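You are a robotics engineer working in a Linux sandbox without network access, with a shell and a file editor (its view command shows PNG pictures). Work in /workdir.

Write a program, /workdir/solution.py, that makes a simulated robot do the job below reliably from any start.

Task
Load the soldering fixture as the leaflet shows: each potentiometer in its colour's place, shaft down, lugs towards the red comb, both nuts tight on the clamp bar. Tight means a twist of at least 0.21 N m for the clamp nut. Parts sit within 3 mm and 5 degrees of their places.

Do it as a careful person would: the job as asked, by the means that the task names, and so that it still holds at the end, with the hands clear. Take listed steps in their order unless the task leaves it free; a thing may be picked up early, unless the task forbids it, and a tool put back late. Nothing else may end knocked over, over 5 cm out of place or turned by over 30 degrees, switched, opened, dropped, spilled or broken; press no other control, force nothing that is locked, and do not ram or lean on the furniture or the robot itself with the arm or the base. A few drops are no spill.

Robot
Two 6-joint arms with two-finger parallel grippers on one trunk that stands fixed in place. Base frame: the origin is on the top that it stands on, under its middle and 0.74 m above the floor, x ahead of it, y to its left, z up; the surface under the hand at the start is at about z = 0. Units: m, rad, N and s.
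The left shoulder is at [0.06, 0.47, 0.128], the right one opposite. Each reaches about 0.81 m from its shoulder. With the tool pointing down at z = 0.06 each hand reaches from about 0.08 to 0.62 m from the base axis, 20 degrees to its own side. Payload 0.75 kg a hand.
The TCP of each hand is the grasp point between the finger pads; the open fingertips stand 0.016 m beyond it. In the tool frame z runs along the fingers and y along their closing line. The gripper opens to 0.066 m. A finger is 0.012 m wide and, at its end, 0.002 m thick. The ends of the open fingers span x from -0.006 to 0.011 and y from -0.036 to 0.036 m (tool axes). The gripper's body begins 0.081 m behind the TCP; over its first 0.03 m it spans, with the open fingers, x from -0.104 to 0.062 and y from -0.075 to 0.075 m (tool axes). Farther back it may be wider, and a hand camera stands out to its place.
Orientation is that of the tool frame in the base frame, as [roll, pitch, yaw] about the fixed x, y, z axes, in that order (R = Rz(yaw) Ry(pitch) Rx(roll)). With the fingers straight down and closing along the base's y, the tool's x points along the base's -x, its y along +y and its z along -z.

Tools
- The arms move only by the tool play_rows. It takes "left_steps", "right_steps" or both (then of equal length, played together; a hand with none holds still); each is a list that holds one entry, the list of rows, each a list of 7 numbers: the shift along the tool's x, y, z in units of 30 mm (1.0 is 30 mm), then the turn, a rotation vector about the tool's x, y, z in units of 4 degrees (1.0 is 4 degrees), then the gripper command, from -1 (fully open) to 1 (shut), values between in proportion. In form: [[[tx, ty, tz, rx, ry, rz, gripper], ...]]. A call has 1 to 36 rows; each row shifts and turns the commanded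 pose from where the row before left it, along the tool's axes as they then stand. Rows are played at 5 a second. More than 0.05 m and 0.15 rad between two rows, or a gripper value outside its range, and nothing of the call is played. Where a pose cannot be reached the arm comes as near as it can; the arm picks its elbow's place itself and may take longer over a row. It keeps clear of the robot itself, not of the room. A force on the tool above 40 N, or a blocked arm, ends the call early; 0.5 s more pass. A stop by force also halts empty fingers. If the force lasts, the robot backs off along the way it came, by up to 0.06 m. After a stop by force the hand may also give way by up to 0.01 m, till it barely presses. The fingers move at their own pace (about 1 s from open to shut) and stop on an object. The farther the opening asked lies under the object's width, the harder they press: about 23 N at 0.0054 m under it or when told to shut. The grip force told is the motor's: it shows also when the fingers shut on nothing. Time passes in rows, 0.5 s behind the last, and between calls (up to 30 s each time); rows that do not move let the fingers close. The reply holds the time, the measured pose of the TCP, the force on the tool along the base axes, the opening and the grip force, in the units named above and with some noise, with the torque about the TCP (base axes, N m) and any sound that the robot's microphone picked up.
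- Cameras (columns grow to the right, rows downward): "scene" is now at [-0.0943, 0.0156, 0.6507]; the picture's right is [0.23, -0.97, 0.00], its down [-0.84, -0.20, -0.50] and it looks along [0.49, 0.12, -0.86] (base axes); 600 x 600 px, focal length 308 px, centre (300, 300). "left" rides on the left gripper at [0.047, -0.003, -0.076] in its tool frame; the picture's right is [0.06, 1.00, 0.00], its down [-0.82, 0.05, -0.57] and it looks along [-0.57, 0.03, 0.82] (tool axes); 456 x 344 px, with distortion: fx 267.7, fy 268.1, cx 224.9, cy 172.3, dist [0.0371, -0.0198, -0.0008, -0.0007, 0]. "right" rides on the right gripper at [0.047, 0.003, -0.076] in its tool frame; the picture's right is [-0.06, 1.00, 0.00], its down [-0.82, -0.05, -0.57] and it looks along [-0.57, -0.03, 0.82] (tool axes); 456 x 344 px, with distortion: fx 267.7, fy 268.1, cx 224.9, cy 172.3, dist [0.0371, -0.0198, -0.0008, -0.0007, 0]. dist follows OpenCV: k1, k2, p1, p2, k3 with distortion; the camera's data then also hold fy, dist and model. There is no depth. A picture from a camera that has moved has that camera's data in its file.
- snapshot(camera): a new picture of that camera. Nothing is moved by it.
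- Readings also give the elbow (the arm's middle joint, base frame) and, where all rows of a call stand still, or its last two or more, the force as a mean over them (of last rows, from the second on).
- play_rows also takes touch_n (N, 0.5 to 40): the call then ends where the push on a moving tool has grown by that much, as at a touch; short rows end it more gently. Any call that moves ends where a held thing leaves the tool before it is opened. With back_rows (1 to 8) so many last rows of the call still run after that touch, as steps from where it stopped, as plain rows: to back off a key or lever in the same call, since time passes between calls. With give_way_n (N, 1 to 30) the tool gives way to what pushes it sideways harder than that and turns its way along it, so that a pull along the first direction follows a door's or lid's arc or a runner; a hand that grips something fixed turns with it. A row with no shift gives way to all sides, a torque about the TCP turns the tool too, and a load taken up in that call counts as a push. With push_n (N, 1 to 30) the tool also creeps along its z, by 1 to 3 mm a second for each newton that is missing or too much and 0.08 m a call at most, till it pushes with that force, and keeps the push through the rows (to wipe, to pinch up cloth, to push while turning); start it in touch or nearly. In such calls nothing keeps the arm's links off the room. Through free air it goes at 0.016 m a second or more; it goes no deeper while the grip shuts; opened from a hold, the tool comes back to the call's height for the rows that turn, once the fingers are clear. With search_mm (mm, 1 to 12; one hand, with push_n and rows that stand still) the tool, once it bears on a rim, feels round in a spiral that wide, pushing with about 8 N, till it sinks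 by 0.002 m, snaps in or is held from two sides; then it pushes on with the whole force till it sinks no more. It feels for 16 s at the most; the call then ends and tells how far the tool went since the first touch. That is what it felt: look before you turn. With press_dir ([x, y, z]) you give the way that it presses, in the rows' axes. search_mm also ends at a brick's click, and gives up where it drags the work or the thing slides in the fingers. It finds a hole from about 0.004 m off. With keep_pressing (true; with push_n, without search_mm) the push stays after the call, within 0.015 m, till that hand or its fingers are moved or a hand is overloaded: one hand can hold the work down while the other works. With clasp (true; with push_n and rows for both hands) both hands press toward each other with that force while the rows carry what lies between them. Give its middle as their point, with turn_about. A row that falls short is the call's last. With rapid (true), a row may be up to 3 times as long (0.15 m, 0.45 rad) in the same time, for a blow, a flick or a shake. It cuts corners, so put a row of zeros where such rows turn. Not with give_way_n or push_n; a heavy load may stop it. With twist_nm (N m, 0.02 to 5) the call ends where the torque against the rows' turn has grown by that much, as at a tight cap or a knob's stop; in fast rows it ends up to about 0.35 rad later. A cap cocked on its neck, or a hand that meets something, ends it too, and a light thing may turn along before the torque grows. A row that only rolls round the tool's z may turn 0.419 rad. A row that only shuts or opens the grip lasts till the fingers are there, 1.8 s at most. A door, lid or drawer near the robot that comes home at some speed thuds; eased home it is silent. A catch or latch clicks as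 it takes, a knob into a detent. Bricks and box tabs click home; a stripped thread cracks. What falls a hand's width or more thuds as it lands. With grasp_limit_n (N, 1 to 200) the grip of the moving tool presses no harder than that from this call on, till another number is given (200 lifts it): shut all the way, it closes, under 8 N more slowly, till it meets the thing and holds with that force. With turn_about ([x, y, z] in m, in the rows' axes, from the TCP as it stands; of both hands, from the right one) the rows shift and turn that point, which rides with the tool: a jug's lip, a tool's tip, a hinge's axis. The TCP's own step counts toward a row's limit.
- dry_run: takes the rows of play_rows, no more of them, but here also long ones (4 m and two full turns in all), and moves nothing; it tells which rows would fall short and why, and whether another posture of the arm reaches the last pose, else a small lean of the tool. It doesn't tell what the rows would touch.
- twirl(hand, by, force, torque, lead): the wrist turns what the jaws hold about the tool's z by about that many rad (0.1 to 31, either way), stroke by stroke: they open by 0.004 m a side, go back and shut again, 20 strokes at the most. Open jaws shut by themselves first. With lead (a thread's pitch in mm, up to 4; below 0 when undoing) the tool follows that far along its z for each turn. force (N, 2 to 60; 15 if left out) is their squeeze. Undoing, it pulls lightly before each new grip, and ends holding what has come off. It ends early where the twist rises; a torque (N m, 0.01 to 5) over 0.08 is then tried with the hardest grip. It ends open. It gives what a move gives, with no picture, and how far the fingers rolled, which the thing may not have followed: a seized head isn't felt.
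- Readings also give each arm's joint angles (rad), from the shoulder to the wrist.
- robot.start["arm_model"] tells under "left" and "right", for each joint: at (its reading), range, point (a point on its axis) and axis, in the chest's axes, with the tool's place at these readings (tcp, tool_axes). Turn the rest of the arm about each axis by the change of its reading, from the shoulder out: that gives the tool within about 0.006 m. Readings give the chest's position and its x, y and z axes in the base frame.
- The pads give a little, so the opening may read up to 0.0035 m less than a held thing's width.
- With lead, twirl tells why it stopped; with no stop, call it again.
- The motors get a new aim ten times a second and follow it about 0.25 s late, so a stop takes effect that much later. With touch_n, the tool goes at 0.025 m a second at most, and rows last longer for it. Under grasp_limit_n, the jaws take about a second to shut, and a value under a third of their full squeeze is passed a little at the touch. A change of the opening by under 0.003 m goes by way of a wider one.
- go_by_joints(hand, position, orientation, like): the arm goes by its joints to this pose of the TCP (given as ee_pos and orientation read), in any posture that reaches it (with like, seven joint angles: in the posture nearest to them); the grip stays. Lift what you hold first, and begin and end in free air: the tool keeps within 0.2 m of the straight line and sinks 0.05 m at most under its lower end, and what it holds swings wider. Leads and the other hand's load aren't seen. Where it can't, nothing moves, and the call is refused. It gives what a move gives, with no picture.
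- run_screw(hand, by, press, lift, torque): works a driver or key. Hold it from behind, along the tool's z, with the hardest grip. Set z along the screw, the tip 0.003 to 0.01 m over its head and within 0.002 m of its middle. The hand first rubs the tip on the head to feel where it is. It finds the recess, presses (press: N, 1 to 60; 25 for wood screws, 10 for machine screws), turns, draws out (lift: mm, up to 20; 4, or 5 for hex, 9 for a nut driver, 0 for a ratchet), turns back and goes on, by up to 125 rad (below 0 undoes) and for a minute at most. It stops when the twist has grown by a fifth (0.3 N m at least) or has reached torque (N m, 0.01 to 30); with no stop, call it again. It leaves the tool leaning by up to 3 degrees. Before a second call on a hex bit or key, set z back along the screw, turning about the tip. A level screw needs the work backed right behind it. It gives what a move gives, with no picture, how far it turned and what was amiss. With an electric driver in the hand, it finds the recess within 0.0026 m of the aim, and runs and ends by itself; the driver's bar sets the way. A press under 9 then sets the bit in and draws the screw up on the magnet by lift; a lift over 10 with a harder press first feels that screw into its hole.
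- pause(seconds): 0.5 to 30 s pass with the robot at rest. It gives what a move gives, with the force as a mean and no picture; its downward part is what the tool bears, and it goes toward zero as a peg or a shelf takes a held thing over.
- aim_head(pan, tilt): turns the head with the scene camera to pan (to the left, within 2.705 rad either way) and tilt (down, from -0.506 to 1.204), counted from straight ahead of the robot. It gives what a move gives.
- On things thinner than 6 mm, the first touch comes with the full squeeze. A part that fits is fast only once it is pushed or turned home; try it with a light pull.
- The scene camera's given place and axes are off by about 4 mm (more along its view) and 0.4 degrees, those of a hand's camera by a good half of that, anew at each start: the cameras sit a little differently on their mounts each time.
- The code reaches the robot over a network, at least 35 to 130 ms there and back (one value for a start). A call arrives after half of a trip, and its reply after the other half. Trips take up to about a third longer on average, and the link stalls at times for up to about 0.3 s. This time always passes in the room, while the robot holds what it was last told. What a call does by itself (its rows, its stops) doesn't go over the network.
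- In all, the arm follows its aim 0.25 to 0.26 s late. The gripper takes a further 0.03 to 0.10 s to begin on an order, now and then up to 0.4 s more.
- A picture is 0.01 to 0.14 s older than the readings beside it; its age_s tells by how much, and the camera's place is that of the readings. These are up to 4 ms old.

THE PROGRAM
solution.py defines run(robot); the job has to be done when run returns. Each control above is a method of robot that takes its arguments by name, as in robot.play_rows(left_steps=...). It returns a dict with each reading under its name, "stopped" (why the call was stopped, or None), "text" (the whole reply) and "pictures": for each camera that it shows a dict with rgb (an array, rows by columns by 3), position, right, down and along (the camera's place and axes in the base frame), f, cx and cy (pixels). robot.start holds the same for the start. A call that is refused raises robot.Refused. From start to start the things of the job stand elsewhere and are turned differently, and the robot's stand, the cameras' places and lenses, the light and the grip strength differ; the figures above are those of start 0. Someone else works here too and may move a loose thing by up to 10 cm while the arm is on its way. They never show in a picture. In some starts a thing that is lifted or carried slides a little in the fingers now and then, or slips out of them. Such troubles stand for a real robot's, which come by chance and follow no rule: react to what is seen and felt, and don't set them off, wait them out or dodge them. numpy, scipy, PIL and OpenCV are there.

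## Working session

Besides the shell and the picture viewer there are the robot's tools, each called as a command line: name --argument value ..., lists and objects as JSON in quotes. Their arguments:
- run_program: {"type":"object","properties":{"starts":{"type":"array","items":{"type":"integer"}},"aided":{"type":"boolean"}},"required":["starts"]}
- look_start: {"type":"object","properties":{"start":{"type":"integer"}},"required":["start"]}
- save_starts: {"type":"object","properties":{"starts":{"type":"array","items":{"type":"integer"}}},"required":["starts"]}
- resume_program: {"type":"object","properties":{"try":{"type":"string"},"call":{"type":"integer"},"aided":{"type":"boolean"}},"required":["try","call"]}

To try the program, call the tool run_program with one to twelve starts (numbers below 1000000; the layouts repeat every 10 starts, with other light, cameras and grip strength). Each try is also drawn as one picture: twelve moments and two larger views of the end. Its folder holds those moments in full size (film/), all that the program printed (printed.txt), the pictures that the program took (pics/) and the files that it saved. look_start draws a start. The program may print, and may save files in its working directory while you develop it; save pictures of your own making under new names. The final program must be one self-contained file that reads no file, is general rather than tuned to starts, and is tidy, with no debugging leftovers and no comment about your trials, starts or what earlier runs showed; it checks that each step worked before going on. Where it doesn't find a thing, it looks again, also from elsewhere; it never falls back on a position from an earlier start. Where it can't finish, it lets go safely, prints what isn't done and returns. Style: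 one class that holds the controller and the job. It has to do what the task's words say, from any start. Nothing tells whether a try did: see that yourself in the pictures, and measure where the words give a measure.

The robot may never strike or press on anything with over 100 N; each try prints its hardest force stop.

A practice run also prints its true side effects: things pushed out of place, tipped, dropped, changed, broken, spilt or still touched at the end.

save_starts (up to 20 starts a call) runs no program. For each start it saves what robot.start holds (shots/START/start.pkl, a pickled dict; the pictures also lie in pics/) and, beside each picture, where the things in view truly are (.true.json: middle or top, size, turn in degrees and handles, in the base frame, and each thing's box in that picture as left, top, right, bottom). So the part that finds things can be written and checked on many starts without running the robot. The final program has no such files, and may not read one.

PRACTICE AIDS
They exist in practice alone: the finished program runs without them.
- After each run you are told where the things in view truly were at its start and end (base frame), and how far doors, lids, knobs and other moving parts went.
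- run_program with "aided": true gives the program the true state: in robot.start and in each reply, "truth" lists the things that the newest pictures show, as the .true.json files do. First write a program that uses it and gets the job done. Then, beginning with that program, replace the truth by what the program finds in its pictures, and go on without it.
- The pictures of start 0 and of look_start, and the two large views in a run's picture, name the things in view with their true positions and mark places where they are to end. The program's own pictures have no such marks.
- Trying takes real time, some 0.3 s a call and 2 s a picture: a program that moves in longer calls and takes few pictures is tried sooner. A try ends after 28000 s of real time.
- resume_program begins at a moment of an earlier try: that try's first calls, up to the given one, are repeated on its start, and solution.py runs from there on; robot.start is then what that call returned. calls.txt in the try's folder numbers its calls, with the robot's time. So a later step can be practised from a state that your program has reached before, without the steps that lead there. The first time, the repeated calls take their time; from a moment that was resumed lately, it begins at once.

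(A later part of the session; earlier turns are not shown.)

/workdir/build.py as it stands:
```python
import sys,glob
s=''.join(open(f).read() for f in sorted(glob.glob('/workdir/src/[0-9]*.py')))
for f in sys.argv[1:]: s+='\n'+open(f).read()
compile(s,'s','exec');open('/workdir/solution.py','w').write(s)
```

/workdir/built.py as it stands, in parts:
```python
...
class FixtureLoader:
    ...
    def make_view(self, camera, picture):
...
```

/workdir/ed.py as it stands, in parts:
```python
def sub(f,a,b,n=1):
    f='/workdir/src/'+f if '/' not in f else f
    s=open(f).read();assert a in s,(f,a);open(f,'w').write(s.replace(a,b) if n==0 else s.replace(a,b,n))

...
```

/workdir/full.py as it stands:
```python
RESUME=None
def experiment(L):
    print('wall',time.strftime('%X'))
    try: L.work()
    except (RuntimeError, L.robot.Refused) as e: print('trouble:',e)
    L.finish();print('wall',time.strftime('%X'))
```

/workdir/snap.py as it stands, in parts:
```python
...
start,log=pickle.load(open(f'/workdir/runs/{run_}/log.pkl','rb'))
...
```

```bash
cd /workdir; cat src/25_find.py; python build.py; cp solution.py built.py
```

```text
    # ------------------------------------------------------------------ finding things

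    def on_bench(self, points, margin=0.0):
        x, y = apply(inverse(self.pose("plate")), points).T[:2] / MM
        return (BENCH_X[0] + margin < x) & (x < BENCH_X[1] - margin) & (BENCH_Y[0] + margin < y) & (y < BENCH_Y[1] - margin)

    def plan_view(self, view, height, skip):
        """The picture laid on a level plane in cells of 2 mm: colours, which cells show, and where they are."""
        x, y = np.meshgrid(np.arange(-0.12, 0.7, 2 * MM), np.arange(-0.42, 0.68, 2 * MM))
        cells = np.stack([x, y, np.full_like(x, height)], axis=-1)
        pixels = np.float32(self.pixels(view, apply(inverse(self.eye(view)), cells)))
        shown = cv2.remap(self.uncovered(view, skip), pixels, None, cv2.INTER_NEAREST) > 0
        if "plate" in self.things:
            shown &= self.on_bench(cells.reshape(-1, 3), -30).reshape(x.shape)
        return cv2.remap(view.rgb, pixels, None, cv2.INTER_LINEAR), shown, cells

    def pattern(self, kind, rgb, table):
        """Spots on a block (x and y in mm, weight) and a field over the plan view on which they add up where it lies."""
        if kind == "nest":
            dark = tone_of(rgb, "dark")
            spots = [(x, 0, 1 / 14) for x in (-STUD_X, *PLACES_X[:-1], STUD_X)]
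            spots += [(x + s * 8.8, -11.5, 1 / 45) for x in PLACES_X for s in ENDS]
            return np.array(spots), np.clip(5 * (cv2.GaussianBlur(dark, (0, 0), 0.8) - cv2.GaussianBlur(dark, (0, 0), 2.5)), -0.5, 1)
        low, high = self.shapes[kind].boxes[0] / MM
        x, y = np.meshgrid(np.arange(low[0] - 13, high[0] + 14, 2), np.arange(low[1] - 13, high[1] + 14, 2))
        outside = np.maximum.reduce([low[0] - x, x - high[0], low[1] - y, y - high[1]])
        weights = (outside < 0) / np.sum(outside < 0) - (outside > 4) / np.sum(outside > 4)
        tone = {"plate": "dark", "rack": "wood", "comb": "red", "clamp": "orange"}[kind]
        field = 1.3 * (tone_of(rgb, tone) - tone_of(table, tone))
        if kind == "clamp":
            field -= 2 * np.maximum(tone_of(rgb, "red") - 0.6, 0)
        if kind == "comb":
            field -= np.maximum(tone_of(rgb, "green") + 0.6, 0)
        return np.column_stack([x.ravel(), y.ravel(), weights.ravel()]), np.clip(field, 0, 1)

    def best_pattern(self, view, kind, yaws):
        """The score and level pose at which a block's pattern fits best."""
        height = self.shapes[kind].boxes[0, 1, 2] * (1 if kind == "nest" else 0.8)
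        rgb, shown, cells = self.plan_view(view, height, [kind, *self.named("nut", *COLOURS)])
        spots, field = self.pattern(kind, rgb, np.median(rgb[shown], axis=0))
        best = (-np.inf, None)
        for yaw in yaws:
            kernel = np.zeros((221, 221), np.float32)
            column, row = (apply(spin(z=yaw), spots * (0.5, 0.5, 0))[:, :2] + 110).round().astype(int).T
            np.add.at(kernel, (row, column), spots[:, 2])
            scores = cv2.filter2D(np.float32(field * shown), -1, kernel, borderType=cv2.BORDER_CONSTANT)
            _, score, _, (column, row) = cv2.minMaxLoc(scores)
            if score > best[0]:
                best = (score, frame((*cells[row, column, :2], 0), (0, 0, yaw)))
        return best

    def find_block(self, view, kind):
        """Looks for the plate, the rack or a bar anywhere in the picture and notes it if its outline fits there."""
        yaws = {"plate": np.arange(-130, -50, 2), "nest": np.arange(0, 360, 1.5)}.get(kind, np.arange(-90, 90, 2.5))
        score, pose = self.best_pattern(view, kind, yaws * DEG)
        self.put(kind, kind, pose, [4, 4, 0.05, 0.05, 0.05, 1.2])
        if score < 0.25 or self.fit([view], [kind], [kind]).get(kind, 0) < self.MATCH:
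            self.forget(kind)
        return kind in self.things

    def find_leaflet(self, view):
        """The leaflet leans behind the plate; its outline tells just where."""
        self.put("leaflet", "leaflet", self.pose("plate") @ frame((0, 0.175, 0), (-30 * DEG, 0, 0)), [14, 14, 2, 0.5, 0.3, 2])
        before = self.state.copy(), self.covariance.copy()
        seen = self.fit([view], ["leaflet"], ["leaflet"]).get("leaflet", 0) >= self.MATCH
        pose = self.pose("leaflet") @ shift(y=0 if seen else -0.015)
        self.state, self.covariance = before
        self.put("leaflet", "leaflet", pose, [0] * 6)

    def new_name(self, kind):
        self.count += 1
        return f"{kind} {self.count}"

    def colour_spots(self, view, colour):
        """Pixels of the patches of this colour that have a potentiometer's size and lie on the bench."""
        strength = tone_of(view.rgb, colour)
        mask = np.uint8(strength > 0.26)
        clear = self.uncovered(view, [name for name in self.things if name != "leaflet"])
        _, labels, stats, centres = cv2.connectedComponentsWithStats(cv2.morphologyEx(mask, cv2.MORPH_CLOSE, np.ones((2, 2))))
        points = self.on_level(view, centres, 0.02)
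        depth = apply(inverse(self.eye(view)), points)[:, 2]
        sizes = stats[:, 4] / (0.016 * view.focal[0] / depth) ** 2
        for label in np.flatnonzero(sizes[1:] > 8) + 1:
            cv2.fillConvexPoly(clear, cv2.convexHull(cv2.findNonZero(np.uint8(labels == label))), 0)
        return [centres[k] for k in range(1, len(centres))
                if 0.25 < sizes[k] < 4.5 and strength[labels == k].max() > 0.38 and stats[k, 4] >= 5 and clear[labels == k].mean() > 0.8
                and self.on_bench(points[k]) and (view.camera == "scene" or depth[k] < 0.45)]

    def pot_pixel(self, view, name):
        """Where a potentiometer's body should show, and its size there."""
        point = apply(inverse(self.eye(view)) @ self.pose(name), BODY)
        return self.pixels(view, point), 0.016 * view.focal[0] / max(point[2], 0.02)

    def spot_pots(self, view):
        """Notes the potentiometers that are new in this picture and forgets the loose ones that have gone."""
        for colour in COLOURS:
            spots, claimed = self.colour_spots(view, colour), set()
            strength = tone_of(view.rgb, colour)
            for name in sorted(self.named(colour), key=lambda name: not self.things[name].examined):
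                thing, (pixel, size) = self.things[name], self.pot_pixel(view, name)
                near = {k for k, spot in enumerate(spots) if np.linalg.norm(spot - pixel) < 1.4 * size}
                if thing.examined or not near:
                    gone = size > 5 and self.shows(view, name, pixel, 1.5 * size) and cv2.getRectSubPix(
                        strength, (int(size),) * 2, tuple(pixel)).max() < 0.3
                else:
                    gone = near <= claimed
                if gone and not thing.hand and not thing.seated:
                    self.forget(name)
                else:
                    claimed |= near
            for k in set(range(len(spots))) - claimed:
                self.note_pot(self.new_name(colour), colour, self.on_level(view, spots[k], 0.02)[0])

    def note_pot(self, name, colour, place):
        """Notes a potentiometer of which only the place is known."""
        self.put(name, colour, shift(*place[:2]), [6, 6, 6, 1, 1, 1])

    def shows(self, view, name, pixel, radius):
        """Whether nothing else known covers the picture round this pixel."""
        free = np.float32(self.uncovered(view, [name, "plate"]))
        inside = np.all((pixel > radius) & (pixel < np.subtract(free.shape[::-1], radius)))
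        return inside and cv2.getRectSubPix(free, (int(radius) + 1,) * 2, tuple(pixel)).min() > 0.5

    def spot_nuts(self, view):
        """Notes the dark discs of a nut's size that are new in this picture."""
        rgb, shown, cells = self.plan_view(view, 0.011, self.named(*COLOURS))
        light = np.where(shown, rgb.max(axis=2), np.median(rgb[shown]))
        radius = np.hypot(*np.meshgrid(*[np.arange(-26, 27, 2)] * 2))
        inner, ring = radius < 12.5, np.abs(radius - 22) < 3.5
        score = cv2.filter2D(np.log(light + 8), -1, ring / ring.sum() - inner / inner.sum(), borderType=cv2.BORDER_REPLICATE)
        score = np.pad(score[13:-13, 13:-13], 13)
        while score.max() > 0.35:
            row, column = np.unravel_index(score.argmax(), score.shape)
            cv2.circle(score, (int(column), int(row)), 12, 0, -1)
            patch = light[row - 13:row + 14, column - 13:column + 14]
            if np.percentile(patch[inner], 88) < 0.68 * np.percentile(patch[ring], 30) and self.on_bench(cells[row, column]):
                name = self.new_name("nut")
                self.put(name, "nut", shift(*cells[row, column, :2]), [3, 3, 0.05, 0.05, 0.05, 0.05])
                if self.fit([view], [name], [name]).get(name, 0) < self.MATCH:
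                    self.forget(name)

    def pot_evidence(self, view, name):
        """For each pixel, how much it speaks for body, disc, lug board, shaft and lug."""
        rgb, size = view.rgb, self.pot_pixel(view, name)[1]
        coloured = np.clip(8 * (tone_of(rgb, self.things[name].kind) - 0.33), -2, 2)
        light = np.log(rgb.mean(axis=2) + 8)
        around = np.log(cv2.medianBlur(np.uint8(rgb.mean(axis=2).clip(0, 255)), 2 * int(size) + 1) + 8.0)
        brown = np.minimum.reduce([8 * tone_of(rgb, "wood") - 1.1, 20 * tone_of(rgb, "red"), (140 - rgb[..., 1]) / 15])
        tinted = np.ptp(rgb, axis=2) > 0.22 * rgb.max(axis=2)
        shaft = np.clip(8 * cv2.GaussianBlur(np.abs(light - around), (0, 0), size / 25) - 0.5, -0.5, 0.5)
        lug = np.clip(14 * (light - cv2.GaussianBlur(light, (0, 0), size / 9)) - 0.4, -0.8, 1.5)
        disc = np.clip(3 * (light - np.log(70)), -1.5, 0.6) - np.maximum(coloured, 0)
        behind = ["plate", "nest", *self.named(*COLOURS)]
        board = np.clip(brown, -1.5, 2) * self.uncovered(view, behind)
        fields = np.stack([coloured, disc, board, np.where(tinted, -0.5, shaft), np.where(coloured > 0, -1, lug)])
        return np.pad(fields * self.uncovered(view, ["rack", *behind]), ((0, 0), (1, 1), (1, 1)))

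    def pot_scores(self, view, evidence, poses):
        """The evidence that a potentiometer's visible surface gathers at each of these poses."""
        eye, surface = self.eye(view), self.surface
        turns, centres = poses[:, :3, :3], poses[:, :3] @ np.r_[BODY, 1]
        origin = np.einsum("hji,hj->hi", turns, eye[:3, 3] - centres)
        sight = origin[:, None] - surface.points
        facing = np.maximum(np.einsum("hpi,pi->hp", unit(sight), surface.normals), 0)
        half = np.array([7.7, 7.7, 5.7]) * MM
        low, high = (-half - surface.points) / (sight + 1e-9), (half - surface.points) / (sight + 1e-9)
        enter, leave = np.minimum(low, high).max(axis=2), np.maximum(low, high).min(axis=2)
        points = (surface.points @ turns.transpose(0, 2, 1) + centres[:, None] - eye[:3, 3]) @ eye[:3, :3]
        column, row = np.clip(self.pixels(view, points).round() + 1, 0, np.subtract(evidence.shape[:0:-1], 1)).astype(int).T
        weights = facing * ((enter > leave) | (leave < 0)) * surface.areas / points[..., 2] ** 2
        return np.sum(weights * evidence[surface.looks, row.T, column.T], axis=1) * view.focal[0] ** 2

    def pot_judge(self, views, name):
        """A function that tells how well each of some poses of a potentiometer explains these pictures."""
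        seen = [(view, self.pot_evidence(view, name), self.pot_pixel(view, name)[1]) for view in views]
        return lambda poses: sum(self.pot_scores(view, evidence, poses) / size ** 2 for view, evidence, size in seen)

    def best_twin(self, name, judge):
        """The best of the poses that give a potentiometer's body its present outline, and by how much it is better."""
        twins = np.array([self.pose(name) @ shift(*BODY) @ spin(y=flip * np.pi) @ spin(z=quarter * np.pi / 2) @ shift(*-BODY)
                          for flip in range(2) for quarter in range(4)])
        scores = judge(twins)
        return twins[scores.argmax()], scores.max() - scores[0]

    def lowest(self, kind, pose):
        return apply(pose, self.shapes[kind].cloud)[:, 2].min()

    def pot_guesses(self, view, name, pixel, judge):
        """Poses for a potentiometer whose body shows at a pixel, one from each way to rest, the best first."""
        colour, ray = self.things[name].kind, unit(self.on_level(view, pixel, 0)[0] - self.eye(view)[:3, 3])
        found = []
        for rest in pot_rests():
            height = -self.lowest(colour, rest @ shift(*-BODY))
            poses = np.array([frame(self.on_level(view, pixel, height + up * MM)[0], (0, 0, yaw * DEG)) @ rest
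                              for up in (0, 12, 24, 34) for yaw in range(0, 360, 10)])
            for width in (1, 0.8, 0.6, 0.45, 0.3):
                poses = np.repeat(poses[np.argsort(-judge(poses @ shift(*-BODY)))[:8]], 12, axis=0)
                noise = self.random.normal(size=(len(poses), 7)) * width * (np.arange(len(poses)) % 12 > 0)[:, None]
                poses[:, :3, :3] = Rotation.from_rotvec(noise[:, :3] * 7 * DEG).as_matrix() @ poses[:, :3, :3]
                poses[:, :3, 3] += noise[:, 3:6] * 0.8 * MM + noise[:, 6:] * ray * 4 * MM
            scores = judge(poses := poses @ shift(*-BODY))
            found.append((scores.max(), poses[scores.argmax()]))
        return [pose for _, pose in sorted(found, key=lambda pair: -pair[0])]

    def fit_pot(self, views, name, guess, spread):
        """Fits a potentiometer's outline from a guess whose spread is given about its body, in the room's axes."""
        self.put(name, self.things[name].kind, guess, [0] * 6)
        self.loosen(name, in_units(spread), inverse(guess) @ shift(*apply(guess, BODY)))
        return self.fit(views, [name], [name]).get(name, 0)

    def identify(self, views, name):
        """Finds how a potentiometer stands or lies, from close pictures. True if a pose fits them."""
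        view, colour = views[-1], self.things[name].kind
        pixel, size = self.pot_pixel(view, name)
        spots = [spot for spot in self.colour_spots(view, colour) if np.linalg.norm(spot - pixel) < 1.6 * size]
        if not spots:
            return False
        judge, free = self.pot_judge(views, name), [2.5, 2.5, 2.5, 6, 6, 6]
        before, options = (self.state.copy(), self.covariance.copy()), []
        for guess in self.pot_guesses(view, name, min(spots, key=lambda spot: np.linalg.norm(spot - pixel)), judge)[:3]:
            match = self.fit_pot(views, name, guess, free)
            twin, _ = self.best_twin(name, judge)
            options.append((judge(twin[None])[0] + match, twin))
            self.state, self.covariance = before[0].copy(), before[1].copy()
        if self.fit_pot(views, name, max(options, key=lambda option: option[0])[1], free) < self.MATCH:
            return False
        pose, tilt = self.pose(name), 2
        centre, up = apply(pose, BODY), max(np.vstack([pose[:3, :3].T, -pose[:3, :3].T]), key=lambda axis: axis[2])
        square = shift(*centre) @ frame(turn=np.cross(up, (0, 0, 1))) @ shift(*-centre) @ pose
        if up[2] > np.cos(7 * DEG) and self.lowest(colour, square) < 2.8 * MM:
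            pose, tilt = square, 0.3
        if (gap := self.lowest(colour, pose)) < 2.8 * MM:
            self.fit_pot(views, name, shift(z=-gap) @ pose, [1.5, 1.5, 0.3, tilt, tilt, 2])
        self.things[name].examined = True
        return True
```

```bash
cd /workdir; for s in 11 12 13 14 15 17 19 20; do echo "== $s"; grep -E "trouble|TRUTH|BLOCKER|!!" runs/024_start$s/printed.txt | cut -c1-170 | awk 'NR<=400' | grep -vE "TRUTH" | head -24; done
```

```text
== 11
trouble(toss): a potentiometer was not where it had been seen
trouble(toss): a potentiometer was not where it had been seen
[251 485s] BLOCKER green 11 green 14
trouble: the green part has been moved
trouble: a potentiometer was not where it had been seen
trouble: a potentiometer was not where it had been seen
trouble: a potentiometer was not where it had been seen
trouble: the green part has been moved
trouble: a potentiometer was not where it had been seen
trouble: the green part has been moved
trouble: the left arm has no clear way
trouble: the green part has been moved
trouble: the left arm has no clear way
== 12
trouble(toss): a potentiometer was not where it had been seen
trouble(toss): a potentiometer was not where it had been seen
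   !! play_rows ['t: 458.0', 'stopped in row 10 (left hand): the held thing left the tool; the commanded pose is now the measured one']
trouble: the left arm stopped: stopped in row 10 (left hand): the held thing left the tool; the commanded pose is now the measured one
trouble: the green part has been moved
trouble: a potentiometer was not where it had been seen
trouble: the green part has been moved
trouble: a potentiometer was not where it had been seen
trouble: the green part has been moved
trouble: the left arm stopped: out of reach
trouble: the left arm stopped: out of reach
trouble: the left arm stopped: out of reach
trouble: the left arm stopped: out of reach
trouble: the left arm stopped: out of reach
trouble: a potentiometer was not where it had been seen
trouble: the green part has been moved
== 13
   !! play_rows ['t: 186.4', 'heard: thud', 'stopped in row 19 (left hand): the held thing left the tool; the commanded pose is now the measured one']
trouble(toss): the left arm stopped: stopped in row 19 (left hand): the held thing left the tool; the commanded pose is now the measured one
[170 402s] BLOCKER nest blue 17
[174 414s] BLOCKER nest green 14
[178 426s] BLOCKER nest clamp
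[196 469s] BLOCKER nest clamp
trouble: the green part has been moved
trouble: the green potentiometer for place 1 does not come to hand
trouble: the left arm has no clear way
trouble: the left arm has no clear way
trouble: the green part has been moved
trouble: the green part has been moved
trouble: the green part has been moved
trouble: a potentiometer was not where it had been seen
trouble: no hand can bring the blue potentiometer for place 3 to its place
trouble: the blue part has been moved
trouble: the fingers met something above the blue part
trouble: a potentiometer was not where it had been seen
trouble: the blue part has been moved
trouble: no hand can bring the blue potentiometer for place 8 to its place
trouble: no hand can bring the blue potentiometer for place 8 to its place
trouble: the fingers met something above the blue part
trouble: no hand can bring the blue potentiometer for place 8 to its place
trouble: no hand can bring the blue potentiometer for place 8 to its place
== 14
[102 204s] BLOCKER comb blue 8
[186 338s] BLOCKER green 3 blue 7
   !! play_rows ['t: 342.7', 'stops so far: 1, the hardest at 49 N', 'stopped in row 5 (left hand): the force on the tool passed its limit at 49 N (the readings are from 
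trouble: the left arm stopped: stopped in row 5 (left hand): the force on the tool passed its limit at 49 N (the readings are from after the stop); the commanded pose is 
trouble: a potentiometer was not where it had been seen
trouble: a potentiometer was not where it had been seen
[204 374s] BLOCKER green 3 blue 7
[208 386s] BLOCKER green 3 blue 7
trouble: the green part has been moved
trouble: no hand can bring the green potentiometer for place 4 to its place
trouble: no hand can bring the green potentiometer for place 4 to its place
trouble: no hand can bring the green potentiometer for place 4 to its place
trouble: no hand can bring the green potentiometer for place 4 to its place
trouble: no hand can bring the green potentiometer for place 4 to its place
trouble: no hand can bring the green potentiometer for place 4 to its place
trouble: no hand can bring the green potentiometer for place 4 to its place
trouble: a potentiometer was not where it had been seen
trouble: no hand can bring the green potentiometer for place 4 to its place
trouble: no hand can bring the green potentiometer for place 4 to its place
== 15
trouble(toss): a potentiometer was not where it had been seen
trouble(toss): a potentiometer was not where it had been seen
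trouble: a potentiometer was not where it had been seen
trouble: a potentiometer was not where it had been seen
trouble: the green part has been moved
trouble: the green part has been moved
trouble: no hand can bring the green potentiometer for place 2 to its place
trouble: no hand can bring the green potentiometer for place 2 to its place
trouble: the fingers met something above the green part
trouble: the left arm has no clear way
trouble: a potentiometer was not where it had been seen
trouble: the green part has been moved
trouble: no hand can bring the green potentiometer for place 2 to its place
trouble: the left arm has no clear way
== 17
trouble(toss): the green part has been moved
trouble: the fingers met something above the green part
trouble: the green part has been moved
trouble: the fingers met something above the green part
trouble: a potentiometer was not where it had been seen
trouble: the green part met something on its way down
trouble: there is no free spot to set a part down
trouble: there is no free spot to set a part down
trouble: there is no free spot to set a part down
trouble: there is no free spot to set a part down
trouble: there is no free spot to set a part down
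trouble: there is no free spot to set a part down
trouble: there is no free spot to set a part down
trouble: there is no free spot to set a part down
trouble: there is no free spot to set a part down
trouble: there is no free spot to set a part down
== 19
trouble(toss): a potentiometer was not where it had been seen
trouble(toss): the green part has been moved
trouble(toss): a potentiometer was not where it had been seen
trouble: a potentiometer was not where it had been seen
trouble: a potentiometer was not where it had been seen
trouble: the green part has shifted in the fingers
trouble: a potentiometer was not where it had been seen
trouble: a potentiometer was not where it had been seen
trouble: the left arm stopped: out of reach
trouble: the left arm stopped: out of reach
trouble: a potentiometer was not where it had been seen
trouble: a potentiometer was not where it had been seen
trouble: a potentiometer was not where it had been seen
trouble: a potentiometer was not where it had been seen
trouble: a potentiometer was not where it had been seen
[414 860s] BLOCKER green 39 blue 19
trouble: a potentiometer was not where it had been seen
trouble: no loose green part is in sight
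trouble: no loose green part is in sight
trouble: no loose green part is in sight
trouble: no loose green part is in sight
trouble: no loose green part is in sight
trouble: no loose green part is in sight
trouble: no loose green part is in sight
== 20
trouble: the green part has been moved
trouble: the green part has shifted in the fingers
trouble: a potentiometer was not where it had been seen
trouble: a potentiometer was not where it had been seen
trouble: the green part has been moved
trouble: the green part has been moved
   !! play_rows ['t: 713.6', 'the left upper arm leant on something, up to 54 N', 'hardest press of base, trunk or arm so far: 53 N', 'stops so far: 1', 'stopped in row 8
trouble: the left arm stopped: stopped in row 8 (left hand): the arm was blocked (upper arm on something outside); the commanded pose is now the measured one
   !! play_rows ['t: 717.1', 'the left upper arm leant on something, up to 59 N', 'hardest press of base, trunk or arm so far: 58 N', 'stops so far: 2', 'stopped in row 5
trouble: the left arm stopped: stopped in row 5 (left hand): the arm was blocked (upper arm on something outside); the commanded pose is now the measured one
   !! play_rows ['t: 720.5', 'the left upper arm leant on something, up to 56 N', 'hardest press of base, trunk or arm so far: 58 N', 'stops so far: 3', 'stopped in row 5
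trouble: the left arm stopped: stopped in row 5 (left hand): the arm was blocked (upper arm on something outside); the commanded pose is now the measured one
   !! play_rows ['t: 724.2', 'the left upper arm leant on something, up to 45 N', 'hardest press of base, trunk or arm so far: 58 N', 'stops so far: 4', 'stopped in row 5
trouble: the left arm stopped: stopped in row 5 (left hand): the arm was blocked (upper arm on something outside); the commanded pose is now the measured one
   !! go_by_joints ['t: 726.7', 'the left upper arm leant on something, up to 44 N', 'hardest press of base, trunk or arm so far: 58 N', 'stops so far: 5', 'stopped (left
```

```bash
cd /workdir; cat snap.py sn.py cpl.py tile.py t22.py; du -sh runs; df -h /workdir | tail -1
```

```text
"""snap.py run : replays a run with its own solution.py and saves the state before each fit (tmp/snap/run/N.pkl)."""
import pickle,sys,os,io,contextlib
run_=sys.argv[1]
import cv2; cv2.setNumThreads(1); cv2.imwrite=lambda *a,**k:None
exec(open(f'/workdir/runs/{run_}/solution.py').read())
start,log=pickle.load(open(f'/workdir/runs/{run_}/log.pkl','rb'))
out=f'/workdir/tmp/snap/{run_}';os.makedirs(out,exist_ok=True);os.chdir(out)
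class Fake:
    class Refused(Exception): pass
    def __init__(s): s.start=start;s.i=0
    def __getattr__(s,name):
        def f(**k):
            if s.i>=len(log): sys.exit()
            n,_,r=log[s.i];s.i+=1
            if n!=name: print('DIVERGED',run_,s.i,n,name,file=sys.stderr);sys.exit()
            return r
        return f
class Snap(Dev):
    def checkpoint(s,t): pass
    def fit(s,views,names,*se):
        d={k:v for k,v in s.__dict__.items() if k not in ('robot','shapes','surface','edges','ranking')}
        b=pickle.dumps((d,[(v.camera,getattr(v,'call',0)) for v in views],names,se))
        m=super().fit(views,names,*se)
        pickle.dump((b,m,[f.name for f in traceback.extract_stack()[-6:-1]]),open(f'{s.fits}.pkl','wb'));return m
R=Recorder(Fake());R.save=lambda:None
with contextlib.redirect_stdout(io.StringIO()): experiment(Snap(R))
"""Offline access to the saved fits: for c in cases(run): L,views=c.load()"""
import pickle,sys,glob,os,functools,numpy as np
from types import SimpleNamespace
src=''.join(open(f).read() for f in sorted(glob.glob('/workdir/'+os.environ.get('SRC','src')+'/[0-9]*.py')))
for a,b in eval(os.environ.get('SUBS','[]')):
    assert a in src,a
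    src=src.replace(a,b)
_b=f'/workdir/tmp/built{os.getpid()}.py';open(_b,'w').write(src)
exec(compile(src,_b,'exec'));cv2.setNumThreads(1)
import atexit;atexit.register(lambda:os.remove(_b))
np.set_printoptions(precision=2,suppress=True,linewidth=200)
def mm(T):
    t=twist_of(T);return ' '.join(f'{v:.1f}' for v in np.r_[t[:3]*1e3,t[3:]/DEG])
@lru_cache(1)
def runlog(run):
    start,log=pickle.load(open(f'/workdir/runs/{run}/log.pkl','rb'));return start,log,FixtureLoader(SimpleNamespace(start=start))
class Case:
    def __init__(s,run,n):
        s.run,s.n=run,n;s.b,s.match,s.stack=pickle.load(open(f'/workdir/tmp/snap/{run}/{n}.pkl','rb'))
        s.d,s.cams,s.names,s.searches=pickle.loads(s.b)
    def load(s):
        start,log,L=runlog(s.run);d=pickle.loads(s.b)[0]
        L.__dict__.update(pickle.loads(s.b)[0])
        views=[L.make_view(c,(log[k-1][2] if k else start)['pictures'][c]) for c,k in s.cams]
        L.__dict__.update(d);return L,views
def cases(run):
    return [Case(run,n) for n in sorted(int(f[:-4]) for f in os.listdir(f'/workdir/tmp/snap/{run}') if f[0].isdigit())]
RUNS=[f'022_start{s}' for s in range(1,11)]
def shown(view): return (255*(view.rgb.clip(0,255)/255)**0.7).astype(np.uint8)[...,::-1]
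def crop(L,view,name,half=45,sc=4,edges=None,label=''):
    p=L.pot_pixel(view,name)[0] if isinstance(name,str) else np.array(name,float)
    im=cv2.resize(cv2.getRectSubPix(shown(view),(2*half,2*half),tuple(p)),None,fx=sc,fy=sc,interpolation=cv2.INTER_CUBIC)
    for e in edges or ():
        if e.view is view:
            for i,q in enumerate(e.pixel):
                ok=not hasattr(e,'trust') or e.trust[i]>0.2 and abs(e.miss[i])<e.rough[i]
                cv2.circle(im,tuple(np.int32(((q-p+half)*sc-.5)*16).tolist()),20,(0,255,0) if ok else (0,0,255),-1,cv2.LINE_AA,4)
    cv2.putText(im,label,(3,14),0,0.45,(0,255,255),1);return im
def sheet(ims,cols,f='/workdir/tmp.jpg'):
    ims=list(ims)
    while len(ims)%cols: ims.append(ims[0]*0)
    cv2.imwrite(f,np.vstack([np.hstack(ims[i:i+cols]) for i in range(0,len(ims),cols)]))
import pickle,sys,glob,numpy as np
from types import SimpleNamespace
src=''.join(open(f).read() for f in sorted(glob.glob('/workdir/src/[0-9]*.py')))
open('/workdir/built.py','w').write(src)
exec(compile(src,'/workdir/built.py','exec'))
np.set_printoptions(precision=2,suppress=True,linewidth=200)
def mm(T):
    t=twist_of(T);return ' '.join(f'{v:.1f}' for v in np.r_[t[:3]*1e3,t[3:]/DEG])
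def load(run,cp):
    start,calls,d=pickle.load(open(glob.glob(f'/workdir/runs/{run}/cp_{cp}.pkl')[0],'rb'))
    L=FixtureLoader(SimpleNamespace(start=start));d.pop("tries",0);L.__dict__.update(d);return L
import sys,cv2,numpy as np,glob
# tile.py run cols fit:camera ...   (half-size overlays)
run,cols=sys.argv[1],int(sys.argv[2]); ims=[]
for a in sys.argv[3:]:
    n,*c=a.split(':'); c=c[0] if c else 'left'
    im=cv2.imread(f'runs/{run}/f{int(n):03d}_{c}.jpg'); im=cv2.resize(im,(684,516),interpolation=cv2.INTER_AREA)
    cv2.putText(im,a,(5,20),0,0.7,(0,255,255),2); ims.append(im)
while len(ims)%cols: ims.append(ims[0]*0)
cv2.imwrite('tmp.jpg',np.vstack([np.hstack(ims[i:i+cols]) for i in range(0,len(ims),cols)]))
from cpl import *
import time,os
def show(L,n,step,depth=4):
    for k in range(depth):
        t=time.time();m=L.plan(n,step)
        if not m: print('   no plan',round(time.time()-t,1));return
        src=L.pose(n);print('  ',n,mm(src),'tilt',round(np.arccos(src[2,2])/DEG),m.hand,'lean',round(lean_of(src@m.grasp.pose)/DEG),'in pot',round(lean_of(m.grasp.pose)/DEG),'corner',m.grasp.cornerwise,'->','seat' if m.spot is None else mm(m.spot)+' tilt %.0f'%(np.arccos(m.spot[2,2])/DEG),round(time.time()-t,1))
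        if m.spot is None: return
        s=m.spot
        if abs(np.arccos(s[2,2])/DEG-115)<1: s=s@shift(*BODY)@spin(x=25*DEG)@shift(*-BODY);s=shift(z=-L.lowest('green',s))@s
        L.put(n,L.things[n].kind,s,[1]*6);L.things[n].examined=True
if __name__=='__main__':
  for run in sys.argv[1:]:
    cps=sorted(int(f.split('cp_')[1][:-4]) for f in glob.glob(f'runs/{run}/cp_*'))
    L=load(run,cps[-1]);step=L.open_step();print(run,cps[-1],step.label)
    for h in SIDE: L.arms[h].q=L.reach(h,tool_down((0.33,0.42*SIDE[h],.28),0))
    for n in L.loose(step.kind):
        print(' ',n,L.things[n].examined,mm(L.pose(n)));show(L,n,step)
3.8G	runs
/dev/vda        252G  5.4G   76G   7% /
```

```bash
cd /workdir; python - <<'E'
from ed import *
sub('snap.py',"[(v.camera,getattr(v,'call',0)) for v in views]","[(v.camera,getattr(v,'call',0),v.slot,v.given) for v in views]")
sub('sn.py',"""        views=[L.make_view(c,(log[k-1][2] if k else start)['pictures'][c]) for c,k in s.cams]
""","""        views=[L.make_view(c,(log[k-1][2] if k else start)['pictures'][c]) for c,k,*_ in s.cams]
        for v,c in zip(views,s.cams):
            if len(c)>2: v.slot,v.given=c[2:]
""")
E
cat ed.py
(for s in 11 12 13 14; do python snap.py 024_start$s; done > tmp/snapa.log 2>&1 &) ; (for s in 15 17 19 20; do python snap.py 024_start$s; done > tmp/snapb.log 2>&1 &) ; python build.py dev.py full.py; sleep 5; cat tmp/snap?.log
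```

```text
def sub(f,a,b,n=1):
    f='/workdir/src/'+f if '/' not in f else f
    s=open(f).read();assert a in s,(f,a);open(f,'w').write(s.replace(a,b) if n==0 else s.replace(a,b,n))

def cut(f,a,b,new):
    f='/workdir/src/'+f;s=open(f).read();i=s.index(a);j=s.index(b,i) if b else len(s);open(f,'w').write(s[:i]+new+s[j:])Traceback (most recent call last):
  File "<stdin>", line 2, in <module>
  File "/workdir/ed.py", line 3, in sub
    s=open(f).read();assert a in s,(f,a);open(f,'w').write(s.replace(a,b) if n==0 else s.replace(a,b,n))
      ~~~~^^^
FileNotFoundError: [Errno 2] No such file or directory: '/workdir/src/snap.py'
```

```bash
cd /workdir; pkill -f snap.py; sleep 0.5; pkill -f snap.py; sleep 0.5; pkill -f snap.py; sleep 0.5; pkill -f snap.py; sleep 0.5; pkill -f snap.py; python - <<'E'
from ed import *
sub('./snap.py',"[(v.camera,getattr(v,'call',0)) for v in views]","[(v.camera,getattr(v,'call',0),v.slot,v.given) for v in views]")
sub('./sn.py',"""        views=[L.make_view(c,(log[k-1][2] if k else start)['pictures'][c]) for c,k in s.cams]
""","""        views=[L.make_view(c,(log[k-1][2] if k else start)['pictures'][c]) for c,k,*_ in s.cams]
        for v,c in zip(views,s.cams):
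            if len(c)>2: v.slot,v.given=c[2:]
""")
E
ps aux | grep snap.py | head
(for s in 11 12 13 14; do python snap.py 024_start$s; done > tmp/snapa.log 2>&1 &) ; (for s in 15 17 19 20; do python snap.py 024_start$s; done > tmp/snapb.log 2>&1 &) ; sleep 5; cat tmp/snap?.log; tail -3 solution.py
```

```text
agent     7501  0.0  0.0   4320  2644 ?        S    22:20   0:00 grep snap.py
    try: L.work()
    except (RuntimeError, L.robot.Refused) as e: print('trouble:',e)
    L.finish();print('wall',time.strftime('%X'))
```

run_program --starts '[21,22,23,24,25,26,27,28,29,30]'

```text
start 21: the program ran to its end; ended at 715 s after 372 calls; force stops 0; side effects: none; picture: runs/025_start21/film.png
truly, at the start (base frame, m): nest bar middle [0.224, -0.045, 0.013], turned 4.0 degrees; clamp bar middle [0.252, -0.11, 0.007], turned 0.0 degrees; lead comb middle [0.315, -0.159, 0.014], turned -4.0 degrees; green potentiometer middle [0.193, 0.241, 0.016], turned -79.0 degrees; green potentiometer middle [0.412, 0.235, 0.016], turned -93.0 degrees; blue potentiometer middle [0.292, 0.531, 0.016], turned 51.0 degrees; green potentiometer middle [0.197, 0.316, 0.016], turned 99.0 degrees; blue potentiometer middle [0.348, 0.576, 0.016], turned -82.0 degrees; blue potentiometer middle [0.154, 0.377, 0.016], turned 43.0 degrees; green potentiometer middle [0.199, 0.165, 0.016], turned -40.0 degrees; blue potentiometer middle [0.377, 0.332, 0.016], turned -28.0 degrees; clamp nut middle [0.375, 0.018, 0.008], turned -26.0 degrees; clamp nut middle [0.364, 0.128, 0.008], turned 135.0 degrees; thumb nut middle [0.403, -0.418, 0.008], turned 90.0 degrees; thumb nut middle [0.338, -0.418, 0.008], turned 90.0 degrees; spacer middle [0.273, -0.418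, 0.017], turned 90.0 degrees
truly, at the end (base frame, m): nest bar middle [0.299, 0.18, 0.025], turned -90.0 degrees; clamp bar middle [0.252, -0.11, 0.007], turned 0.0 degrees; lead comb middle [0.233, 0.18, 0.026], turned -90.0 degrees; green potentiometer middle [0.293, 0.257, 0.03], turned -90.0 degrees; green potentiometer middle [0.292, 0.102, 0.03], turned -90.0 degrees; blue potentiometer middle [0.293, 0.164, 0.03], turned -90.0 degrees; green potentiometer middle [0.292, 0.196, 0.03], turned -90.0 degrees; blue potentiometer middle [0.292, 0.133, 0.03], turned -90.0 degrees; blue potentiometer middle [0.154, 0.377, 0.016], turned 43.0 degrees; green potentiometer middle [0.293, 0.288, 0.03], turned -90.0 degrees; blue potentiometer middle [0.292, 0.226, 0.03], turned -90.0 degrees; clamp nut middle [0.375, 0.018, 0.008], turned -26.0 degrees; clamp nut middle [0.364, 0.128, 0.008], turned 135.0 degrees; potentiometer rack middle [0.288, 0.455, 0.012], turned -90.0 degrees; spacer middle [0.273, -0.418, 0.017], turned 90.0 degrees; thumb nut middle [0.338, -0.418, 0.008], turned 90.0 degrees
': [295.0, 180.0, -0.0], 'leaflet': [479.0, 185.0, -5.0], 'rack': [286.0, 455.0, 0.0], 'clamp': [246.0, -111.0, -0.0], 'nut 9': [371.0, 17.0, 0.0], 'nut 10': [360.0, 127.0, -0.0], 'blue 12': [147.0, 380.0, 0.0]}
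[358 674s] CHECKPOINT advance 9 358
[358 674s]   route left 0.018 2 [172.21 370.82  95.11] [-0.68 -0.39  2.45 -0.02  1.35 -0.21] 0.0
[359 678s]   glide l 9  dq [4.65 4.22 0.33 1.69 1.87 1.63] miss mm [ 0.19  1.18 -0.64] F [3.5, -1.5, 0.0]
[360 678s]   fit 139 ['left'] {'plate': 0.62, 'rack': 0.69, 'nest': 0.89, 'comb': 0.98, 'green 4': 0.74} dl 0.22 -0.38 0.01 -0.08 0.14 0.02
[360 678s]   route left 0.018 3 [156.34 375.43  84.81] [-0.58 -0.47  2.54 -0.12  1.3   2.55] 0.4
trouble: the left arm stopped: out of reach
[361 686s] CHECKPOINT recover 361
[364 690s]   route left 0.018 2 [330. 420. 280.] [-0.19 -0.26  1.67  0.02  1.73 -0.26] 0.1
[365 696s]   glide l 28  dq [-4.02 -2.1  -2.    1.13  3.33  3.64] miss mm [-0.84 -0.74  1.18] F [-2.2, 0.1, -2.1]
[366 696s]   fit 140 ['scene'] {'plate': 0.99, 'rack': 0.99, 'nest': 0.43, 'comb': 0.77, 'clamp': 0.98, 'nut 9': 1.0, 'nut 10': 1.0}
[366 696s]   fit 141 ['scene'] {'clamp': 0.98}
[366 696s] SURVEY {'plate': [295.0, 180.0, -0.0], 'leaflet': [479.0, 185.0, -5.0], 'rack': [286.0, 455.0, 0.0], 'clamp': [246.0, -111.0, -0.0], 'nut 9': [371.0, 17.0, 0.0], 'nut 10': [360.0, 127.0, -0.0], 'blue 12': [147.0, 380.0, 0.0]}
[366 696s] CHECKPOINT advance 9 366
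[366 696s]   route left 0.018 2 [181.74 383.68  74.29] [-0.38 -0.17  2.42 -0.17  1.4  -0.37] 0.0
[367 700s]   glide l 9  dq [ 0.76 -6.02  2.14 -0.29 -1.42 -0.44] miss mm [-0.13  0.13  0.46] F [-0.2, 1.2, 2.1]
[368 700s]   fit 142 ['left'] {'plate': 0.27, 'rack': 0.92} dl 1.25 0.03 0.74 0.01 0.12 -0.02
[368 700s]   route left 0.018 3 [142.74 355.15  80.38] [-1.2  -0.21  2.43  0.21  1.43 -2.92] 0.7
[369 708s]   glide l 26  dq [ 0.54  8.01 -2.06 -3.81 -1.31 -1.  ] miss mm [-0.46 -0.68 -1.06] F [0.8, -3.5, 0.2]
[370 708s]   fit 143 ['left'] {'rack': 0.87} dl 0.24 -0.30 0.09 0.08 0.01 0.10
[370 708s] identify blue 12 False 146.86 379.55 0.00 0.00 0.00 0.00
trouble: a potentiometer was not where it had been seen
[371 709s]   route left 0.018 2 [330. 420. 280.] [-0.2  -0.26  1.67  0.02  1.73 -0.27] 0.3
[372 715s]   glide l 22  dq [-2.96 -3.89 -0.37 -1.28  0.9  -5.47] miss mm [-0.91 -0.91  1.19] F [-1.5, -0.3, -3.5]
Not done: the blue potentiometer for place 8, the clamp bar, the left nut, the right nut, tightening the right nut, tightening the left nut
wall 22:38:09

start 22: the program ran to its end; ended at 1418 s after 768 calls; force stops 0; side effects: none; picture: runs/025_start22/film.png
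truly, at the start (base frame, m): nest bar middle [0.404, -0.125, 0.013], turned 0.0 degrees; clamp bar middle [0.349, -0.182, 0.007], turned -5.0 degrees; lead comb middle [0.34, -0.265, 0.014], turned 169.0 degrees; green potentiometer middle [0.335, 0.329, 0.016], turned -86.0 degrees; green potentiometer middle [0.198, 0.544, 0.016], turned -38.0 degrees; blue potentiometer middle [0.44, 0.184, 0.016], turned 149.0 degrees; green potentiometer middle [0.451, 0.461, 0.016], turned 59.0 degrees; blue potentiometer middle [0.162, 0.268, 0.016], turned 48.0 degrees; blue potentiometer middle [0.092, 0.336, 0.016], turned 16.0 degrees; green potentiometer middle [0.19, 0.143, 0.016], turned -56.0 degrees; blue potentiometer middle [0.43, 0.312, 0.016], turned 55.0 degrees; clamp nut middle [0.327, -0.067, 0.008], turned -106.0 degrees; clamp nut middle [0.395, 0.019, 0.008], turned -21.0 degrees; thumb nut middle [0.403, -0.468, 0.008], turned 90.0 degrees; thumb nut middle [0.338, -0.468, 0.008], turned 90.0 degrees; spacer middle [0.273, -0.468, 0.017], turned 90.0 degrees
truly, at the end (base frame, m): nest bar middle [0.298, 0.129, 0.025], turned -90.0 degrees; clamp bar middle [0.298, 0.13, 0.053], turned -90.0 degrees; lead comb middle [0.233, 0.13, 0.026], turned 90.0 degrees; green potentiometer middle [0.293, 0.052, 0.03], turned -91.0 degrees; blue potentiometer middle [0.293, 0.02, 0.03], turned -90.0 degrees; blue potentiometer middle [0.293, 0.082, 0.03], turned -90.0 degrees; clamp nut middle [0.298, -0.012, 0.067], turned -23.0 degrees; clamp nut middle [0.298, 0.272, 0.068], turned -50.0 degrees; dimmer board middle [0.308, -0.365, 0.029], turned 0.0 degrees; spacer middle [0.273, -0.468, 0.017], turned 90.0 degrees; potentiometer rack middle [0.288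, 0.405, 0.012], turned -90.0 degrees; thumb nut middle [0.338, -0.468, 0.008], turned 90.0 degrees; thumb nut middle [0.403, -0.468, 0.008], turned 90.0 degrees; spacer middle [0.208, -0.468, 0.017], turned 90.0 degrees; eyelet box middle [0.558, -0.373, 0.028], turned -94.0 degrees; diode box middle [0.553, 0.528, 0.021], turned -92.0 degrees
751 1393s]   fit 210 ['left'] {'plate': 1.0, 'clamp': 0.96, 'nut 10': 0.86, 'comb': 0.93, 'nest': 0.5, 'blue 19': 0.0} dl -0.42 -0.93 -0.25 -0.45 0.08 -0.11
[752 1395s]   glide l 5  dq [ 0.32 -0.71  0.34  0.43 -1.25 -0.99] miss mm [ 0.32 -0.07  0.28] F [-0.1, -1.9, 1.7]
[752 1395s]  settled -0.07 0.32 -0.28 -0.06 -0.07 -0.00
[754 1398s]   glide l 1  dq [ 1.6   1.01  6.61 -2.4  -0.4   5.68] miss mm [-0.33  1.54 -2.5 ] F [-3.3, 6.0, -0.9]
[755 1399s]   glide l 1  dq [-1.87 -0.15 -1.07 -0.83  5.13 -0.55] miss mm [-1.39  0.17  0.41] F [-3.2, 6.7, -1.6]
[756 1400s]   glide l 1  dq [-0.13 -0.54 -1.77  1.34 -7.63  3.86] miss mm [ 1.04 -1.68  0.82] F [-1.7, 2.4, 0.6]
[757 1401s]   glide l 1  dq [ 0.37  1.75 -1.83  2.22  8.61 -2.22] miss mm [-0.03  1.52 -0.38] F [-2.9, 6.9, -1.3]
[757 1401s]  settled -1.51 0.19 0.23 -0.62 -1.11 -0.88
[758 1402s]   grip left 0 0.0285 32.5
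[759 1403s] STROKE True 0.35/28.9
[760 1404s]   grip left 0.0404 0.041 0.0
[761 1406s]   route left 0.018 2 [293.28 226.48 117.18] [-0.8  -0.01  1.96 -0.    1.19 -1.39] 0.0
[762 1409s]   glide l 10  dq [ -0.54  -2.3    1.65   0.74 -10.83  -7.08] miss mm [ 1.13 -1.23  0.35] F [3.4, -3.0, -0.1]
[763 1409s]   fit 211 ['left'] {'plate': 0.98, 'rack': 0.99, 'clamp': 0.91, 'green 2': 0.82, 'green 4': 0.8, 'nut 9': 0.93, 'comb': 0.5, 'nest': 0.83} dl 0.20 -0.16 -0.19 0.04 0.01 -0.00
[763 1409s]   route left 0.018 2 [293.37 131.48 117.18] [-0.96  0.23  1.65 -0.    1.27 -1.55] 0.0
[764 1412s]   glide l 5  dq [-1.45 -3.31  7.02 -1.63 -2.74 -0.38] miss mm [-1.57  0.68 -0.65] F [-2.6, 3.8, -1.9]
[765 1412s]   fit 212 ['left'] {'plate': 1.0, 'rack': 0.95, 'clamp': 0.92, 'comb': 0.5, 'nest': 0.89} dl 0.29 0.19 -0.24 0.10 -0.06 0.10
[765 1412s]   route left 0.018 2 [293.46  36.47 117.18] [-1.07  0.5   1.22 -0.    1.43 -1.66] 0.0
[766 1414s]   glide l 6  dq [ 5.18 -1.4   1.94  0.22  5.13  7.33] miss mm [1.57 2.55 0.11] F [-1.9, 5.4, -2.0]
[767 1414s]   fit 213 ['left'] {'plate': 1.0, 'clamp': 0.96, 'nut 10': 0.73, 'comb': 0.41, 'nest': 0.89} dl 0.46 0.02 0.15 0.13 -0.10 0.05
[767 1414s] SITS clamp True 0.51 0.04 0.37 0.23 0.11 -0.02
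[767 1414s] SITS nut 9 True -0.56 -0.42 0.63 -0.20 -0.03 0.00
[767 1414s] SITS nut 10 True -0.68 0.10 -0.55 0.07 -0.12 0.00
[767 1414s]   route left 0.018 2 [330. 420. 280.] [-0.18 -0.26  1.67 -0.    1.73 -0.25] 0.0
[768 1418s]   glide l 13  dq [-0.26  1.92 -7.    3.81  3.   -3.91] miss mm [0.87 0.53 1.54] F [2.9, -1.2, 3.3]
The fixture is loaded and both nuts are tight.
wall 22:54:05

start 23: the program ran to its end; ended at 800 s after 383 calls; force stops 0; side effects: none; picture: runs/025_start23/film.png
truly, at the start (base frame, m): nest bar middle [0.194, -0.091, 0.013], turned -179.0 degrees; clamp bar middle [0.132, -0.176, 0.007], turned -3.0 degrees; lead comb middle [0.291, -0.245, 0.014], turned 3.0 degrees; green potentiometer middle [0.552, 0.407, 0.016], turned 24.0 degrees; green potentiometer middle [0.308, 0.35, 0.02], turned 99.0 degrees; blue potentiometer middle [0.129, 0.078, 0.016], turned -98.0 degrees; green potentiometer middle [0.357, 0.516, 0.016], turned 78.0 degrees; blue potentiometer middle [0.381, 0.218, 0.016], turned -108.0 degrees; blue potentiometer middle [0.28, 0.299, 0.02], turned -148.0 degrees; green potentiometer middle [0.342, 0.291, 0.016], turned -17.0 degrees; blue potentiometer middle [0.133, 0.307, 0.016], turned 105.0 degrees; clamp nut middle [0.419, 0.29, 0.008], turned 19.0 degrees; clamp nut middle [0.399, -0.055, 0.008], turned 60.0 degrees; thumb nut middle [0.403, -0.468, 0.008], turned 90.0 degrees; thumb nut middle [0.338, -0.468, 0.008], turned 90.0 degrees; spacer middle [0.273, -0.468, 0.017], turned 90.0 degrees
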